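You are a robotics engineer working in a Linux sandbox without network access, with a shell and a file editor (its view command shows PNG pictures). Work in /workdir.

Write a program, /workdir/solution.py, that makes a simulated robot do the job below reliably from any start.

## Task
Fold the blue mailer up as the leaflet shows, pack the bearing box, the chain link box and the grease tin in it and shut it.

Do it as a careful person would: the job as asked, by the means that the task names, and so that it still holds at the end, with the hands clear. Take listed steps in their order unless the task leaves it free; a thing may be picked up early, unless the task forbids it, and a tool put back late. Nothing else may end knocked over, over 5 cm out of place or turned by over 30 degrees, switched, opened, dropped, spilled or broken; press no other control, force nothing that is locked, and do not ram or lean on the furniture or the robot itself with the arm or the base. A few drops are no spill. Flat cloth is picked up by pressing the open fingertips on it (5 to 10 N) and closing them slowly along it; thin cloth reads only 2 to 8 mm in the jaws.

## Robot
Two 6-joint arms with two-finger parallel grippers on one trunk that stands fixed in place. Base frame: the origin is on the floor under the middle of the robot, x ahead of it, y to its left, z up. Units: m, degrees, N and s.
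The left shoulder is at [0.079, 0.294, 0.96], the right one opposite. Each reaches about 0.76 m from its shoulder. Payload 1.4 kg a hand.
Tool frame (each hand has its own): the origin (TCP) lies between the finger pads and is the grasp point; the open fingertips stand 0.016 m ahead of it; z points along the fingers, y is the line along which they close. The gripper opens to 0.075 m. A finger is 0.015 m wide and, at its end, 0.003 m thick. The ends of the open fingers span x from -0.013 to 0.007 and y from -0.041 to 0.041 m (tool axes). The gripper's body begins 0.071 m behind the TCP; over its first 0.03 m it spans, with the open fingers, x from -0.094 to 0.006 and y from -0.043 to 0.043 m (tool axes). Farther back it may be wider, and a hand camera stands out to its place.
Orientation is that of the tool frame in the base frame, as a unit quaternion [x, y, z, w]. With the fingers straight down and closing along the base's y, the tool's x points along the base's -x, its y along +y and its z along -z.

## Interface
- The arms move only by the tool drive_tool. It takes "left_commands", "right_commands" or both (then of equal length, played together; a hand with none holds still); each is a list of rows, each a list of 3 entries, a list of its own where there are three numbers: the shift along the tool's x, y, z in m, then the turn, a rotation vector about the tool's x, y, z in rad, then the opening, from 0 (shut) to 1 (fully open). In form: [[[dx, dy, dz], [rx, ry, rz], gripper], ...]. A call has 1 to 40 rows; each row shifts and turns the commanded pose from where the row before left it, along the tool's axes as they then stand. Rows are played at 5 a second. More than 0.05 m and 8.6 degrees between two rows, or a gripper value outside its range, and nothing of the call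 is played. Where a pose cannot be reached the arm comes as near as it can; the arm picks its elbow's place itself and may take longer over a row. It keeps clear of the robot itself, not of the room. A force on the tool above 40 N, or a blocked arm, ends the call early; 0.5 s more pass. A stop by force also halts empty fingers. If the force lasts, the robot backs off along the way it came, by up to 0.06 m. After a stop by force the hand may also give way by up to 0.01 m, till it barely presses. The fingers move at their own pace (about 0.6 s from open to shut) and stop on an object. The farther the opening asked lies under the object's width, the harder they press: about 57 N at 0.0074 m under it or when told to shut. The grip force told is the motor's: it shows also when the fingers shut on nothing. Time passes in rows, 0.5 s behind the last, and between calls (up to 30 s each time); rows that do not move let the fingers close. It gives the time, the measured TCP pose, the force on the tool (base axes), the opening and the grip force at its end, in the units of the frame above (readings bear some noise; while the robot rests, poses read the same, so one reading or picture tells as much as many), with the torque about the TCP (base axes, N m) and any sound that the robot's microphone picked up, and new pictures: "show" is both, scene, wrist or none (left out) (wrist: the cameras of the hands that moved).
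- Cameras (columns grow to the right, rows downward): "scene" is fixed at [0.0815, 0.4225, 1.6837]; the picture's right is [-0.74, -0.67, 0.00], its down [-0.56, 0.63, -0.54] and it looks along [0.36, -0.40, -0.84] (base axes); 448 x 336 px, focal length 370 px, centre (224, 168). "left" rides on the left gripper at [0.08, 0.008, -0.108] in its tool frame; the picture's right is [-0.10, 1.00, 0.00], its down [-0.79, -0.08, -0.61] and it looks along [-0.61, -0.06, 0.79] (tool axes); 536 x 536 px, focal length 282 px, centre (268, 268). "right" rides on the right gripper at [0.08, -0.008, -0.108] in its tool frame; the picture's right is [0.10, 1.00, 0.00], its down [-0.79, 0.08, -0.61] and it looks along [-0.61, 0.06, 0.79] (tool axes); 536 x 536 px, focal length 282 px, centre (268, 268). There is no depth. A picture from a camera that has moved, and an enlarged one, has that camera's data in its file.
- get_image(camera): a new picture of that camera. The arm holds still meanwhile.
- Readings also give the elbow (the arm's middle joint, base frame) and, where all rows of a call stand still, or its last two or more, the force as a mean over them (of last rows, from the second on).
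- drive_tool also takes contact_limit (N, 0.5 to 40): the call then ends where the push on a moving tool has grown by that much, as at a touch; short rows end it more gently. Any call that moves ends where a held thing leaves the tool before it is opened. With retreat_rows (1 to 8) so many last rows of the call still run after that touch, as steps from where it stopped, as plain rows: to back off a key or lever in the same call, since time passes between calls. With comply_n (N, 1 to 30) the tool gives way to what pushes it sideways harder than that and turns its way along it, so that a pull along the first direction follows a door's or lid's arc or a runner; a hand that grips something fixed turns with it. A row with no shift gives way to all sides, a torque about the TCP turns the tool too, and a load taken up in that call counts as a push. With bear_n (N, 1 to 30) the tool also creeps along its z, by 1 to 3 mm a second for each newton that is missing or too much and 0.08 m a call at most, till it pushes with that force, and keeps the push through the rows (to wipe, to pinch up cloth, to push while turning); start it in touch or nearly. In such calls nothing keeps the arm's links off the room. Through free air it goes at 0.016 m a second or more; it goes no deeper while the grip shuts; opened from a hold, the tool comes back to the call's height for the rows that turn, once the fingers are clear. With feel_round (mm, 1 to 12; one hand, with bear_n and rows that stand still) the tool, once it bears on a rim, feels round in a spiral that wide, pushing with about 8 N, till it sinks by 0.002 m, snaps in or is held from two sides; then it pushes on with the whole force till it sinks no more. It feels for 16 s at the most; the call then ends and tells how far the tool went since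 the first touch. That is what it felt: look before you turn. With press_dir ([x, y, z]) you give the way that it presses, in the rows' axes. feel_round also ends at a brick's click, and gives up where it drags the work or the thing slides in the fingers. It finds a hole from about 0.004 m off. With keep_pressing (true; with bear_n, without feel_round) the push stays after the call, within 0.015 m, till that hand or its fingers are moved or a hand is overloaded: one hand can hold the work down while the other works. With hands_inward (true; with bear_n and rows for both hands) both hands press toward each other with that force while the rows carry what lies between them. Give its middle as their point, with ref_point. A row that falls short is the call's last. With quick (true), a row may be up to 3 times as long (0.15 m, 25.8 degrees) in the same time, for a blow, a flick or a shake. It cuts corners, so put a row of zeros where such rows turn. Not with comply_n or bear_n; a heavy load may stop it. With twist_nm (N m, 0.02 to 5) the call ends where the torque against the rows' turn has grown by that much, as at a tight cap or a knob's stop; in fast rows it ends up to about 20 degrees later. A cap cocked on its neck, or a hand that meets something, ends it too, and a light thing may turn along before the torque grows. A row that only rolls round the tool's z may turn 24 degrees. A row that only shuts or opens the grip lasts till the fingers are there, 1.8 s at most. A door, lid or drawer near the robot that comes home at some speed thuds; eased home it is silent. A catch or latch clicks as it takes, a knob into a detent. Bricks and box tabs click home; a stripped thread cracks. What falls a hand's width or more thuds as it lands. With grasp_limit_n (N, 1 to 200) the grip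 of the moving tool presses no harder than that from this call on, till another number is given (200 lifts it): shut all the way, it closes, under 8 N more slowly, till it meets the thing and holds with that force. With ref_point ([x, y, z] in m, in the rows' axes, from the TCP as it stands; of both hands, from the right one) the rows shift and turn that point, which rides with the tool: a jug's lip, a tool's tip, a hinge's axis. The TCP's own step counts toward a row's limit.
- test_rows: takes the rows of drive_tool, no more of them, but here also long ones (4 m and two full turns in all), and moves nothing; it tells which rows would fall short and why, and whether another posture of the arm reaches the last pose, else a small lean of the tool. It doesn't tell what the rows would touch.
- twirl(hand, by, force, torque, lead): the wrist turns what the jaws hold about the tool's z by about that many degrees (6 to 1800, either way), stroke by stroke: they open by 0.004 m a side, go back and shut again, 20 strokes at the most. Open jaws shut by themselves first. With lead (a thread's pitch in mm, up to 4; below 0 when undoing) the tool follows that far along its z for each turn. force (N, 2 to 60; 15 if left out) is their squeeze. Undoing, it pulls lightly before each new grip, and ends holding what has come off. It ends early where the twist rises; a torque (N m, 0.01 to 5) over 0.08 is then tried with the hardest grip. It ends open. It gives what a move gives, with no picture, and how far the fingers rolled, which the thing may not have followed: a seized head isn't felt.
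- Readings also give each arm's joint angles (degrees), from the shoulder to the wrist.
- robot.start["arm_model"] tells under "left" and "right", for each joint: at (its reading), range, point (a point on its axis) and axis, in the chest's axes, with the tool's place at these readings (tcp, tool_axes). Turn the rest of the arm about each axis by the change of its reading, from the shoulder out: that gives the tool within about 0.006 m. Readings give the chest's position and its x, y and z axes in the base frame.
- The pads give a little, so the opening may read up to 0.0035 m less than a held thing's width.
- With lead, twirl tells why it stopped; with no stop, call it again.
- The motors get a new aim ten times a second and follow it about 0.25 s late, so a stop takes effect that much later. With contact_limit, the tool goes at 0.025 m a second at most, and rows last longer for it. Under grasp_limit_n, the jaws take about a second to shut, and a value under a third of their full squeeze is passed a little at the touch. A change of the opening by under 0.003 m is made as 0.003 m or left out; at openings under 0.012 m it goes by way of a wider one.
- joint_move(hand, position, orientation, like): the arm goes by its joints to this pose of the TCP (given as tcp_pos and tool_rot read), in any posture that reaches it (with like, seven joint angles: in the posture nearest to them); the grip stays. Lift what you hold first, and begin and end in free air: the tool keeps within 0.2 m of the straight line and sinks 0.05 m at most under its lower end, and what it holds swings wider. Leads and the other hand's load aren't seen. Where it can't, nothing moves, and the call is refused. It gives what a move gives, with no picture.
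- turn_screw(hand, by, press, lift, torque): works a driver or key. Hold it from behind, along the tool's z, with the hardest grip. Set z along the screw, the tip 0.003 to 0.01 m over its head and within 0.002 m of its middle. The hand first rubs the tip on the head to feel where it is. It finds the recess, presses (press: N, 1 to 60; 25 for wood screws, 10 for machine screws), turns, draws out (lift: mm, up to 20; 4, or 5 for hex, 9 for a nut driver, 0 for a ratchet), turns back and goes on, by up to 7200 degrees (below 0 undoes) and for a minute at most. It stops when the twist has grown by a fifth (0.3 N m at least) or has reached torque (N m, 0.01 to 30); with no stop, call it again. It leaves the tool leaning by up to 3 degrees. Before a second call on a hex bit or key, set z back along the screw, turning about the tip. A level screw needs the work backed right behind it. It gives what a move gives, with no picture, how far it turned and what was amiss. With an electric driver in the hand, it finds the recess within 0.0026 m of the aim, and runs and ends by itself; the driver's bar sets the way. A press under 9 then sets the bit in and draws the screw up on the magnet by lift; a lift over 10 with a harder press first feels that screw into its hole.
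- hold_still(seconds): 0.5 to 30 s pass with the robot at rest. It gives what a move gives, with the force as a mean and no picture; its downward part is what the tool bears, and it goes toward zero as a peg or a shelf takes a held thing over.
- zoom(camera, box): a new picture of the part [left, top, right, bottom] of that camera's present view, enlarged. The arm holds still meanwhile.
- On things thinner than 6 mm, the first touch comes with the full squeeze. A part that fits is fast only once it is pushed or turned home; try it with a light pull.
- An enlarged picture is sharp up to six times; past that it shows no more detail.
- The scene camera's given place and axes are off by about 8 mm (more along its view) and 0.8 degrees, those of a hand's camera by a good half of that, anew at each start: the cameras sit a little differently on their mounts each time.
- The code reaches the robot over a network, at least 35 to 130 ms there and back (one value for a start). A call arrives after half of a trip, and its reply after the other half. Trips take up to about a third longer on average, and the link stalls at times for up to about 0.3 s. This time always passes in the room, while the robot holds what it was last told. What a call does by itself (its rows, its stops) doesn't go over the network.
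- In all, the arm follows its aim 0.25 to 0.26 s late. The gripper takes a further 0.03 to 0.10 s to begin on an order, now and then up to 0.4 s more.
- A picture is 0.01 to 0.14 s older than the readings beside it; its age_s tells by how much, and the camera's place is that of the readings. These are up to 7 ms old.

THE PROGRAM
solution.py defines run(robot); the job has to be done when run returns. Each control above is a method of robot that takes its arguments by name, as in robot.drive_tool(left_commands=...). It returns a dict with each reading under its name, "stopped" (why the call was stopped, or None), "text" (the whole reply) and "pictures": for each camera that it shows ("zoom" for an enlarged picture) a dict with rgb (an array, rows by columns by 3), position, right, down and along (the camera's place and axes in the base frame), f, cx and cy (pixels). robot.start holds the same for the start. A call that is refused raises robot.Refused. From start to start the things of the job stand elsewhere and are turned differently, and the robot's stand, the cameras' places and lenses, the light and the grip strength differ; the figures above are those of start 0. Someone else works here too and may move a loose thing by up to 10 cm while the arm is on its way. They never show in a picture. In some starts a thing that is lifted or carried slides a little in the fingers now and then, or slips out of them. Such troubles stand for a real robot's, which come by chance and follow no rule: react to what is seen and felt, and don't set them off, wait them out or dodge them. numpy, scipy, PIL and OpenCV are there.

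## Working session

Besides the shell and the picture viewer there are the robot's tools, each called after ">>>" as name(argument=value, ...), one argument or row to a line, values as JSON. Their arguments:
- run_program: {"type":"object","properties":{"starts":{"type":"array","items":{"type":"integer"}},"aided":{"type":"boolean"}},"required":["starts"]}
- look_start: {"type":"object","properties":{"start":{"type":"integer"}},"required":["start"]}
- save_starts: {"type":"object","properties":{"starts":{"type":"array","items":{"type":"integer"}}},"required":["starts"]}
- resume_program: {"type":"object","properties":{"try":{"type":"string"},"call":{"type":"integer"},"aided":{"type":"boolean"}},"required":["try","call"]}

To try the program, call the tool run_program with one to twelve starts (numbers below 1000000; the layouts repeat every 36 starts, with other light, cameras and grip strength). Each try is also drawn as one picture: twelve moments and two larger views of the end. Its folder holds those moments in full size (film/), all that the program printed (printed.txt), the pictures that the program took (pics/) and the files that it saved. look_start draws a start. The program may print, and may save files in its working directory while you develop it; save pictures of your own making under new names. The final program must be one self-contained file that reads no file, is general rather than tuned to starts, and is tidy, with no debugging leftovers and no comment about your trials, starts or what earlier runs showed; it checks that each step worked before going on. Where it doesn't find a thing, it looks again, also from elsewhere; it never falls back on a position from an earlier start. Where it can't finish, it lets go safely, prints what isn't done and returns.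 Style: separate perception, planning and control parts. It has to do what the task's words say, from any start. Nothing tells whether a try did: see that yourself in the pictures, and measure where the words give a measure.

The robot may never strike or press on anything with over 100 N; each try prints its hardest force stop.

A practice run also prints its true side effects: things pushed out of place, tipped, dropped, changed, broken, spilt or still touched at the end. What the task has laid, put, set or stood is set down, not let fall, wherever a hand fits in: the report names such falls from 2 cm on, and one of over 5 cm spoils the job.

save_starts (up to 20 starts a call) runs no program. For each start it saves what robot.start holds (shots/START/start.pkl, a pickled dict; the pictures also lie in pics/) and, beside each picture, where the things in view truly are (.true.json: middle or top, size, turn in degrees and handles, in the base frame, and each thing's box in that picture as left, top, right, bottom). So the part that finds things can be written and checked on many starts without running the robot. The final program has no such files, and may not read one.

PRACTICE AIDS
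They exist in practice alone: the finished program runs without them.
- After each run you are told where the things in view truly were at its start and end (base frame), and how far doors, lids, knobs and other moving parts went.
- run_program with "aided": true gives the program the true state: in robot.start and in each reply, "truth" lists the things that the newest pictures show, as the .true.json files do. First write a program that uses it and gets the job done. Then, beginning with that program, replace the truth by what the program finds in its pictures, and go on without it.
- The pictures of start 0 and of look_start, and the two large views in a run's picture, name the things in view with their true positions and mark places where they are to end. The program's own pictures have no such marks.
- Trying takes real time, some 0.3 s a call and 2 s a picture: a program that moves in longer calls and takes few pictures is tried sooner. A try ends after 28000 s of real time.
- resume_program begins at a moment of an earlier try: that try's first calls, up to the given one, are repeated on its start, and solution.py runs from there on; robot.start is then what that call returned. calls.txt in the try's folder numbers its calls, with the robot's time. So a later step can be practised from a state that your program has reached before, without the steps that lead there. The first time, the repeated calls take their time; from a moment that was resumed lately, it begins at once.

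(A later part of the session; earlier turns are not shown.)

View /workdir/tmp/m.png

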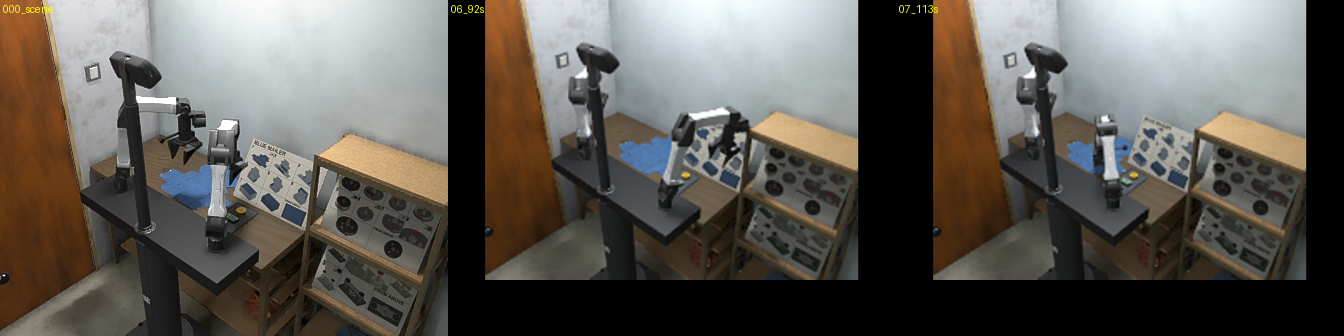

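```bash
cd /workdir && wc -l dev/*.py && cat dev/g_job.py
```

```text
   122 dev/a_base.py
   190 dev/b_model.py
    26 dev/b_spares.py
   148 dev/c_arm.py
   404 dev/d_see.py
    82 dev/d_spares.py
   273 dev/e_plan.py
   544 dev/e_strokes.py
    45 dev/e_tpack.py
   111 dev/e_ulid.py
   222 dev/f_ctl.py
   449 dev/g_job.py
   118 dev/g_kpack.py
    55 dev/g_llid.py
    11 dev/mont.py
   150 dev/x_dev.py
    12 dev/z1.py
  2962 total
# =============================================================================
# The job
# =============================================================================

class Worker:
    """What is known of the bench, and the ways to move about, look and hold the mailer."""

    def __init__(self, robot):
        self.body = Body(robot)
        self.arms = self.body.arms
        self.mailer, self.locked = None, {}
        self.rivals = []                # other shapes that the mailer may have till it is seen well
        self.resting = None             # the shape that it should spring to if it were let go
        self.busy = "left", {}          # the hand that worked last, and the creases that it worked on
        self.spares, self.tray = {}, {}
        self.chance = np.random.default_rng(0)

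    # ---- moving about ----

    def room(self, without=None):
        return Room(list(self.tray.values()), {spare: pose for spare, pose in self.spares.items() if spare is not without})

    def space(self, hand):
        shapes = [self.mailer, *self.rivals] if self.mailer else [Mailer(SIDE_PLACE)]
        return Space(np.vstack([shape.cloud() for shape in shapes]), self.arms[other(hand)].spheres(), self.room())

    def go(self, hand, posture, gap=None, rest=4, **more):
        """Takes an arm through free space to a posture."""
        arm = self.arms[hand]
        if arm.astray:
            self.body.resync(hand)
        route = find_route(arm.model, arm.aim, posture, max(arm.gap, gap or 0.0), self.space(hand), **more)
        self.body.follow({hand: arm.joint_track(route, gap)}, rest=rest)
        if rest > 2:
            arm.learn_lag()

    def let_go(self, hand):
        """Takes the pressure off a hand that holds the mailer, and lifts it."""
        arm = self.arms[hand]
        if arm.hold:
            pose, clasps, arm.hold = arm.goal(), arm.hold.clasps, None
            if clasps:
                rise = max(0.045, BENCH + 0.08 - (pose @ TIP)[2])
                away = [Step(pose, gap=self.body.gap(hand) + 0.008)] * 5 + [Step(pose.shifted(rise * EZ), gap=0.032)]
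            else:
                away = [Step(pose.shifted(0.045 * EZ))]
            self.body.move(hand, [Step(pose, force=arm.force / 2), Step(pose), *away], rest=4)

    def park(self, hand):
        self.let_go(hand)
        if not np.allclose(self.arms[hand].aim, PARKED):
            self.go(hand, PARKED, rest=1)

    def back_off(self, hand):
        """From wherever a stroke was cut short, takes the force off and draws the hand out by the freest way."""
        arm, space = self.arms[hand], self.space(hand)
        if arm.hold and not arm.astray:
            return self.let_go(hand)
        if arm.force.any() and not arm.astray:
            self.body.move(hand, [Step(arm.goal())] * 3)
        spheres, back = arm_spheres(arm.model, arm.q, arm.gap), -arm.pose().R[:, 2]
        if space.clearance(spheres) < 0.025:
            ways = [0.075 * unit(share * back + (1 - share) * EZ) for share in (0.0, 0.5, 1.0)]
            self.body.withdraw(hand, max(ways, key=lambda way: sum(
                min(0.01, space.clearance(spheres + np.r_[k * way, 0])) for k in np.linspace(0.2, 1, 5))))

    def free_hands(self):
        """Gets both hands clear after a step has been cut short."""
        hands = self.busy[0], other(self.busy[0])
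        for hand in hands:
            self.back_off(hand)
        for hand in hands:
            self.body.resync(hand)
        for hand in hands:
            self.park(hand)

    # ---- looking ----

    def unlocked(self, spread):
        spread = {name: 2.5 for name, angle in self.mailer.angles.items() if abs(angle) > 5} | spread
        return {name: width for name, width in spread.items() if name not in self.locked}

    def sight(self, views, spread):
        """The best fit near the expected shape or a rival; failing that, with wider creases or at another place."""
        seen = max((track_mailer(views, shape, spread) for shape in (self.mailer, *self.rivals)), key=lambda s: s.merit)
        wide = {name: 40 for name in seen.unsure(spread) if spread.get(name, 0) > 6}
        if wide:
            widely = track_mailer(views, self.mailer, spread | wide)
            seen = widely if widely.merit > seen.merit and widely.share() > seen.share() else seen
        if seen.share() < 0.45:
            guess = search_mailer([*views, self.body.look("scene")], self.mailer)
            seen = max(seen, track_mailer(views, guess, spread), key=lambda s: s.merit)
        return seen

    def observe(self, watch=(), mover=None):
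        """Fits the mailer to new pictures; while it is in doubt, the mover looks from elsewhere.

        watch: the creases that may have changed, and by about how many degrees."""
        spread, views = self.unlocked(dict(watch)), [self.body.look(hand) for hand in HANDS]
        seen = self.sight(views, spread)
        doubts = seen.unsure(spread)
        doubts += [name for name, width in spread.items() if name not in doubts
                   and abs(seen.mailer.angles[name] - self.mailer.angles[name]) > 5 + width]
        for _ in range(2):
            if not doubts or mover is None:
                break
            self.rivals.append(seen.mailer)
            posture = viewing_posture(self.arms[mover].model, views[HANDS.index(mover)], mover, seen.mailer,
                                      [name for name in doubts if name != "floor"], self.space(mover), self.chance)
            if posture is not None:
                self.go(mover, posture)
                views.append(self.body.look(mover))
                seen = self.sight(views, spread)
                doubts = seen.unsure(spread)
        if seen.is_lost():
            raise JobFailed("the mailer is not to be seen")
        self.mailer, self.rivals = seen.mailer, []

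    def glance(self, hands, watch=()):
        """Brings the mailer up to date if these cameras show it well."""
        spread = self.unlocked(dict.fromkeys(watch, 3))
        seen = track_mailer([self.body.look(hand) for hand in hands], self.mailer, spread)
        if seen.is_lost():
            raise JobFailed("the mailer has moved")
        if "floor" not in seen.unsure(spread):
            self.mailer = seen.mailer

    # ---- strokes ----

    def plan(self, hand, *groups, others=NO_SPHERES):
        stroke = choose_from_groups(self.arms[hand].model, self.mailer, groups, spaces(self.mailer, others))
        if stroke is None:
            raise JobFailed(f"the {hand} hand has no room to work")
        return stroke

    def plan_pair(self, mailer, hand, groups, holds):
        """A stroke of this hand and a hold of the other one that keeps out of its way, or None."""
        work, helper = choose_from_groups(self.arms[hand].model, mailer, groups, spaces(mailer)), self.arms[other(hand)]
        if work is None:
            return None
        space_at = spaces_beside(mailer, work)
        if helper.hold and mailer is self.mailer:
            kept = Stroke(helper.hold.handled, brace=[Step(helper.goal(), helper.gap, bracing(work.push(), -14))])
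            kept.rate(helper.model, space_at)
            if kept.merit > 5:
                return work, kept
        hold = choose_from_groups(helper.model, mailer, holds(work.push()), space_at, margin=8)
        return hold and (work, hold)

    def set_up(self, place, hand, groups, holds):
        """Plans a stroke, has the other hand hold the mailer for it, and returns it.

        If the mailer does not stand well for that, it is first slid to the place, or to a better one near by."""
        for moves in range(4):
            options = [self.mailer] if is_near(self.mailer.pose, place, 0.035, 12) and self.mailer.pose.p[0] > BENCH_FRONT else []
            options += [self.mailer.placed(pose) for pose in places_around(place)
                        if not is_near(self.mailer.pose, pose, 0.006, 2)]
            best = -np.inf, None, None
            for mailer in options:
                stays = mailer is self.mailer
                if (stays or self.plan_move(mailer, mailer.pose)) and (pair := self.plan_pair(mailer, hand, groups, holds)):
                    merit = min(stroke.merit for stroke in pair) + (3 + moves) * stays
                    best = max(best, (merit, mailer, pair), key=lambda option: option[0])
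                    if merit > 6:
                        break
            _, mailer, pair = best
            if mailer is self.mailer:
                self.hold(other(hand), pair[1])
                return pair[0]
            if mailer is None:
                break
            self.place(mailer.pose)
        raise JobFailed(f"the {hand} hand has no room to work")

    def prepare(self, hand, stroke, watch=()):
        """Goes to the stroke's beginning, looks again, and fits the stroke to the mailer as it then stands."""
        self.let_go(hand)
        self.go(hand, stroke.postures[0], stroke.steps()[0].gap)
        self.glance([hand], watch)
        return drawn_up(stroke.design, self.mailer)

    def play(self, hand, stroke, *parts):
        """Does these parts of a stroke, or all of them."""
        for name in parts or stroke.parts:
            steps = stroke.parts[name]
            self.body.move(hand, steps, rest={"leave": 4, "approach": 2}.get(name, 1), grasp_limit_n=stroke.grips.get(name, 25))
            if name == "approach":
                self.body.settle(hand)
            self.mailer = self.mailer.bent(next((step.bends for step in steps[::-1] if step.bends), {}))

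    def begin(self, hand, stroke, watch):
        stroke = self.prepare(hand, stroke, watch)
        self.busy, self.rivals, self.resting = (hand, watch), [self.mailer], self.mailer
        return stroke

    def perform(self, hand, stroke, watch):
        self.play(hand, self.begin(hand, stroke, watch))
        self.observe(watch, mover=hand)
        self.resting = None

    def take_hold(self, hand, stroke, watch=()):
        self.play(hand, self.prepare(hand, stroke, watch), *(name for name in stroke.parts if name not in ("brace", "slide", "leave")))
        self.arms[hand].hold = stroke

    def hold(self, hand, stroke):
        if "press" not in stroke.parts:
            return self.body.move(hand, [Step(self.arms[hand].goal(), force=-14 * EZ)])
        self.let_go(hand)
        if sphere_distances(stroke.swept(), self.arms[other(hand)].spheres()).min() < 0.03:
            self.park(other(hand))
        self.take_hold(hand, stroke)

    # ---- moving the mailer ----

    def plan_move(self, mailer, goal):
        """The strokes that slide the mailer to the goal, or None: the right hand's on a wall
        once one is finished, and till then both hands' on flat card."""
        if mailer.is_rolled(-1):
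            groups = {"right": side_clasps(-1, force=2, goal=goal) + front_clasps(-1, force=2, goal=goal)}
        else:
            groups = {hand: [press_designs(hand, drag_spots(side_of(hand), mailer), force=8, goal=goal)] for hand in HANDS[::-1]}
        strokes, taken = {}, NO_SPHERES
        for hand in groups:
            strokes[hand] = choose_from_groups(self.arms[hand].model, mailer, groups[hand], spaces(mailer, taken))
            if strokes[hand] is None:
                return None
            taken = strokes[hand].spheres[0]
        return strokes

    def pull(self, hand, spot, goal):
        """The steps by which a pressing hand drags its spot along to the goal; None if it is off the spot or lacks room."""
        arm = self.arms[hand]
        stroke = Stroke(drag=drag_steps(arm.goal(), spot, 8, self.mailer.pose, goal))
        stroke.rate(arm.model, lambda *_: Space(np.zeros((0, 3))))
        if stroke.merit > 0 and np.linalg.norm(arm.goal() @ TIP - self.mailer.pose @ spot) < 0.028:
            return stroke.steps()
        return None

    def drag(self, strokes, goal):
        """Both hands press on the mailer and slide it to the goal."""
        for hand in HANDS:
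            self.let_go(hand)
        for hand, stroke in strokes.items():
            self.go(hand, stroke.postures[0], 0.0)
        planned = self.mailer.pose
        self.observe()
        if not is_near(self.mailer.pose, planned, 0.015, 5):
            return
        for part in ("approach", "press"):
            self.body.move_both({hand: stroke.design(self.mailer).parts[part] for hand, stroke in strokes.items()})
        for _ in range(4):
            pulls = {hand: self.pull(hand, stroke.design.args[1], goal) for hand, stroke in strokes.items()}
            if is_near(self.mailer.pose, goal, 0.004, 1.5) or not all(pulls.values()):
                break
            self.body.move_both(pulls, rest=3)
            self.mailer = self.mailer.placed(goal)
            self.observe()
        for hand, stroke in strokes.items():
            self.arms[hand].hold = stroke
            self.let_go(hand)

    def slide(self, strokes, goal):
        """The right hand takes a wall and slides the mailer to the goal."""
        arm = self.arms["right"]
        self.park("left")
        if not (arm.hold and arm.hold.clasps and arm.hold.handled == strokes["right"].handled):
            self.take_hold("right", strokes["right"])
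        self.body.move("right", slide_steps(arm.goal(), self.mailer.pose, goal), rest=4)
        self.mailer = self.mailer.placed(goal)
        self.observe()

    def place(self, goal):
        """Slides the mailer to the goal, in several pulls where one will not do."""
        for _ in range(7):
            most = min(1.0, 35 / max(self.mailer.pose.gap(goal)[1], 1))
            for share in (1, 0.6, 0.3):
                stop = self.mailer.pose.toward(goal, most * share)
                if strokes := self.plan_move(self.mailer, stop):
                    break
            else:
                raise JobFailed("the hands cannot reach the mailer to slide it")
            (self.slide if self.mailer.is_rolled(-1) else self.drag)(strokes, stop)
            if is_near(self.mailer.pose, goal, 0.01, 3):
                return
        raise JobFailed("the mailer would not slide into place")


class Job(Worker):
    """The steps of the leaflet, and the packing."""

    TRIES = 6

    def __init__(self, robot):
        super().__init__(robot)
        self.left_to_do = self.steps()

    def steps(self):
        return [
            ("find the blank", self.calibrate),
            *((f"raise the {wall} wall", partial(self.raise_wall, wall)) for wall in WALL_PLACES),
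            *((f"fold in the {HANDS[side < 0]} {wall} ear", partial(self.fold_ear, wall, side)) for wall, side in EAR_PLACES),
            *((f"raise the {HANDS[side < 0]} side wall", partial(self.raise_side, side)) for side in (1, -1)),
            *((f"roll in the {HANDS[side < 0]} side wall", partial(self.close_side, side)) for side in (-1, 1)),
            ("pack the spares", self.pack_all),
            *((f"bend the lid's {HANDS[side < 0]} wing", partial(self.bend_wing, side)) for side in (-1, 1)),
            ("bend the tuck flap", self.bend_tuck),
            ("shut the lid", self.shut_lid)]

    def work(self):
        while self.left_to_do:
            self.attempt(self.left_to_do[0][1])
            self.left_to_do.pop(0)

    def attempt(self, step):
        """Does a step; whenever it fails, frees the hands, looks again and starts it over."""
        for tries in range(self.TRIES):
            try:
                if tries:
                    self.recover()
                return step()
            except JobFailed:
                if tries == self.TRIES - 1:
                    raise

    def recover(self):
        if self.resting:
            self.mailer, self.rivals = self.resting.placed(self.mailer.pose), [self.mailer]
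        self.free_hands()
        if self.mailer:
            hand, watch = self.busy
            self.observe(dict.fromkeys(watch, 12), mover=hand)
        self.resting = None

    def calibrate(self):
        """Finds the flat blank, and measures both arms against it."""
        self.mailer = None
        blank = locate_flat_blank([self.body.look(camera) for camera in ("scene", *HANDS)], BENCH + CARD)
        if blank is None:
            raise JobFailed("the blank is not to be seen")
        calibration = Calibration({hand: arm.model for hand, arm in self.arms.items()}, blank)
        for hand, count in (("right", 8), ("left", 8), ("right", 1)):
            arm, views = self.arms[hand], []
            self.park(other(hand))
            for posture in survey_postures(arm.model, hand, calibration.blank, count, self.chance):
                self.go(hand, posture, FULL_GAP)
                views.append(self.body.look(hand))
                shows = calibration.add(hand, arm.q.copy(), arm.way.copy(), views[-1])
            if len(views) > 4:
                calibration.add_fingertips(hand, views)
        if not (calibration.is_sound() and shows):
            raise JobFailed("the pictures of the blank do not agree")
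        self.mailer = Mailer(calibration.blank)

    # ---- the front and the back wall ----

    def raise_wall(self, wall):
        """The wall's left ear is lifted off the bench, and the wall is turned up by it; it is bent
        over so far that it springs back to nearly upright."""
        ear, outward, overbend = sided("ear_" + wall, 1), 1 if wall == "back" else -1, 159
        for _ in range(8):
            now, ear_now = self.mailer.angles[wall], self.mailer.angles[ear]
            if now > 83:
                return
            overbend = min(overbend + 2 * (now > 70), 164)
            spots, watch = [(0, -190), (16, -190)], {wall: 8, ear: 15, sided("ear_" + wall, -1): 12}
            if now < 12 and ear_now < 25:
                groups, spots, watch = [ear_lifts(wall)], [(x, -185) for x in (16 * outward, 0, 16)], {ear: 15}
            elif wall == "front" and now > 35 and ear_now < 22:
                groups = tip_over_plans(overbend)
            else:
                groups = [designs for top, designs in carry_plans(wall, overbend) if rest_angle(top) > now - 5]
            self.perform("left", self.set_up(WALL_PLACES[wall], "left", groups, press_holds("right", spots)), watch)
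        raise JobFailed(f"the {wall} wall would not stand up")

    def fold_ear(self, wall, side):
        ear, hand = sided("ear_" + wall, side), HANDS[side < 0]
        for _ in range(4):
            if self.mailer.angles[ear] > 80:
                return
            down = -np.sign(self.mailer.crease(ear)[1][2])
            groups = [partial(steered_designs, partial(push_stroke, ear, down * lower, 0.044, 166, 0.03, early))
                      for lower, early in ((0.012, 0.004), (0.012, 0.007), (0.012, 0.01), (0.0, 0.01))]
            holds = press_holds(other(hand), [(x, -190 * side) for x in (0, 16, 32)])
            self.perform(hand, self.set_up(EAR_PLACES[wall, side], hand, groups, holds), {wall: 4, ear: 15})
        raise JobFailed(f"the {ear} would not fold in")

    # ---- the side walls ----

    def set_up_side(self, side, groups):
        """The other hand holds the mailer by its own side wall once that is finished, and till then by the floor."""
        if self.mailer.is_rolled(-side):
            holds = partial(side_clasps, -side, force=14)
        else:
            holds = press_holds(HANDS[side > 0], floor_spots(-side))
        return self.set_up(SIDE_PLACE, HANDS[side < 0], groups, holds)

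    def raise_side(self, side):
        outer, inner = curled(side, 0, 0)
        for push in (2.5, 2.5, 3, 3, 3.5, 3, 3.5, 4):
            if self.mailer.angles[outer] > 25:
                return
            lifted = self.mailer.angles[outer] + self.mailer.angles[inner] > 3.2
            groups = side_raises(side) if lifted else side_lifts(side, push)
            self.perform(HANDS[side < 0], self.set_up_side(side, groups), {outer: 10, inner: 8, sided("ear_back", side): 8})
        raise JobFailed(f"the {outer} wall would not rise")

    def straighten(self, wall, side):
        """Folding the ears leaves their wall leaning out; drawn upright once, it stays so."""
        hand, watch = HANDS[side < 0], dict.fromkeys((wall, sided("ear_" + wall, side)), 6)
        for _ in range(3):
            if self.mailer.angles[wall] > 83.5:
                return
            self.perform(hand, self.set_up_side(side, ear_draws(wall, side)), watch)

    def roll_side(self, side):
        hand = HANDS[side < 0]
        self.raise_side(side)
        if not self.locked:
            self.straighten("back", 1)
            self.straighten("front", -1)
        stroke = self.set_up_side(side, [side_rolls(side)])
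        stroke = self.begin(hand, stroke, [*curled(side, 0, 0), "front", "back", *ears_of(1), *ears_of(-1)])
        self.resting = self.resting.bent(curled(side, 53, 104) | dict.fromkeys(ears_of(side), 77))
        self.play(hand, stroke, "approach", "sweep", "lower")
        if self.arms[hand].sunk() < -0.012:
            raise JobFailed("the inner wall would not go down")
        self.play(hand, stroke, "pinch", "ease", "iron", "relax", "leave")
        self.rivals = [self.resting.placed(self.mailer.pose)]

    def close_side(self, side):
        """Rolls the inner wall down till both its tabs have clicked into the floor."""
        hand, (outer, inner) = HANDS[side < 0], curled(side, 0, 0)
        for _ in range(5):
            if self.body.clicks >= 2:
                return self.lock_side(side)
            if self.mailer.angles[outer] < 78:
                self.roll_side(side)
            else:
                self.play(hand, self.prepare(hand, self.plan(hand, seat_designs(side), others=self.arms[other(hand)].spheres())))
                self.rivals = [self.resting.placed(self.mailer.pose)] if self.resting else []
            if self.body.clicks < 2:
                self.observe(dict.fromkeys((outer, inner, "front", "back"), 6), mover=hand)
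        raise JobFailed(f"the tabs of the {inner} wall would not click home")

    def lock_side(self, side):
        self.locked |= curled(side, 90, 180) | dict.fromkeys(ears_of(side), 90)
        self.mailer, self.rivals, self.resting = self.mailer.bent({"front": 88, "back": 88} | self.locked), [], None
        self.observe(dict.fromkeys(ears_of(-side), 6))
        self.body.clicks = 0
```

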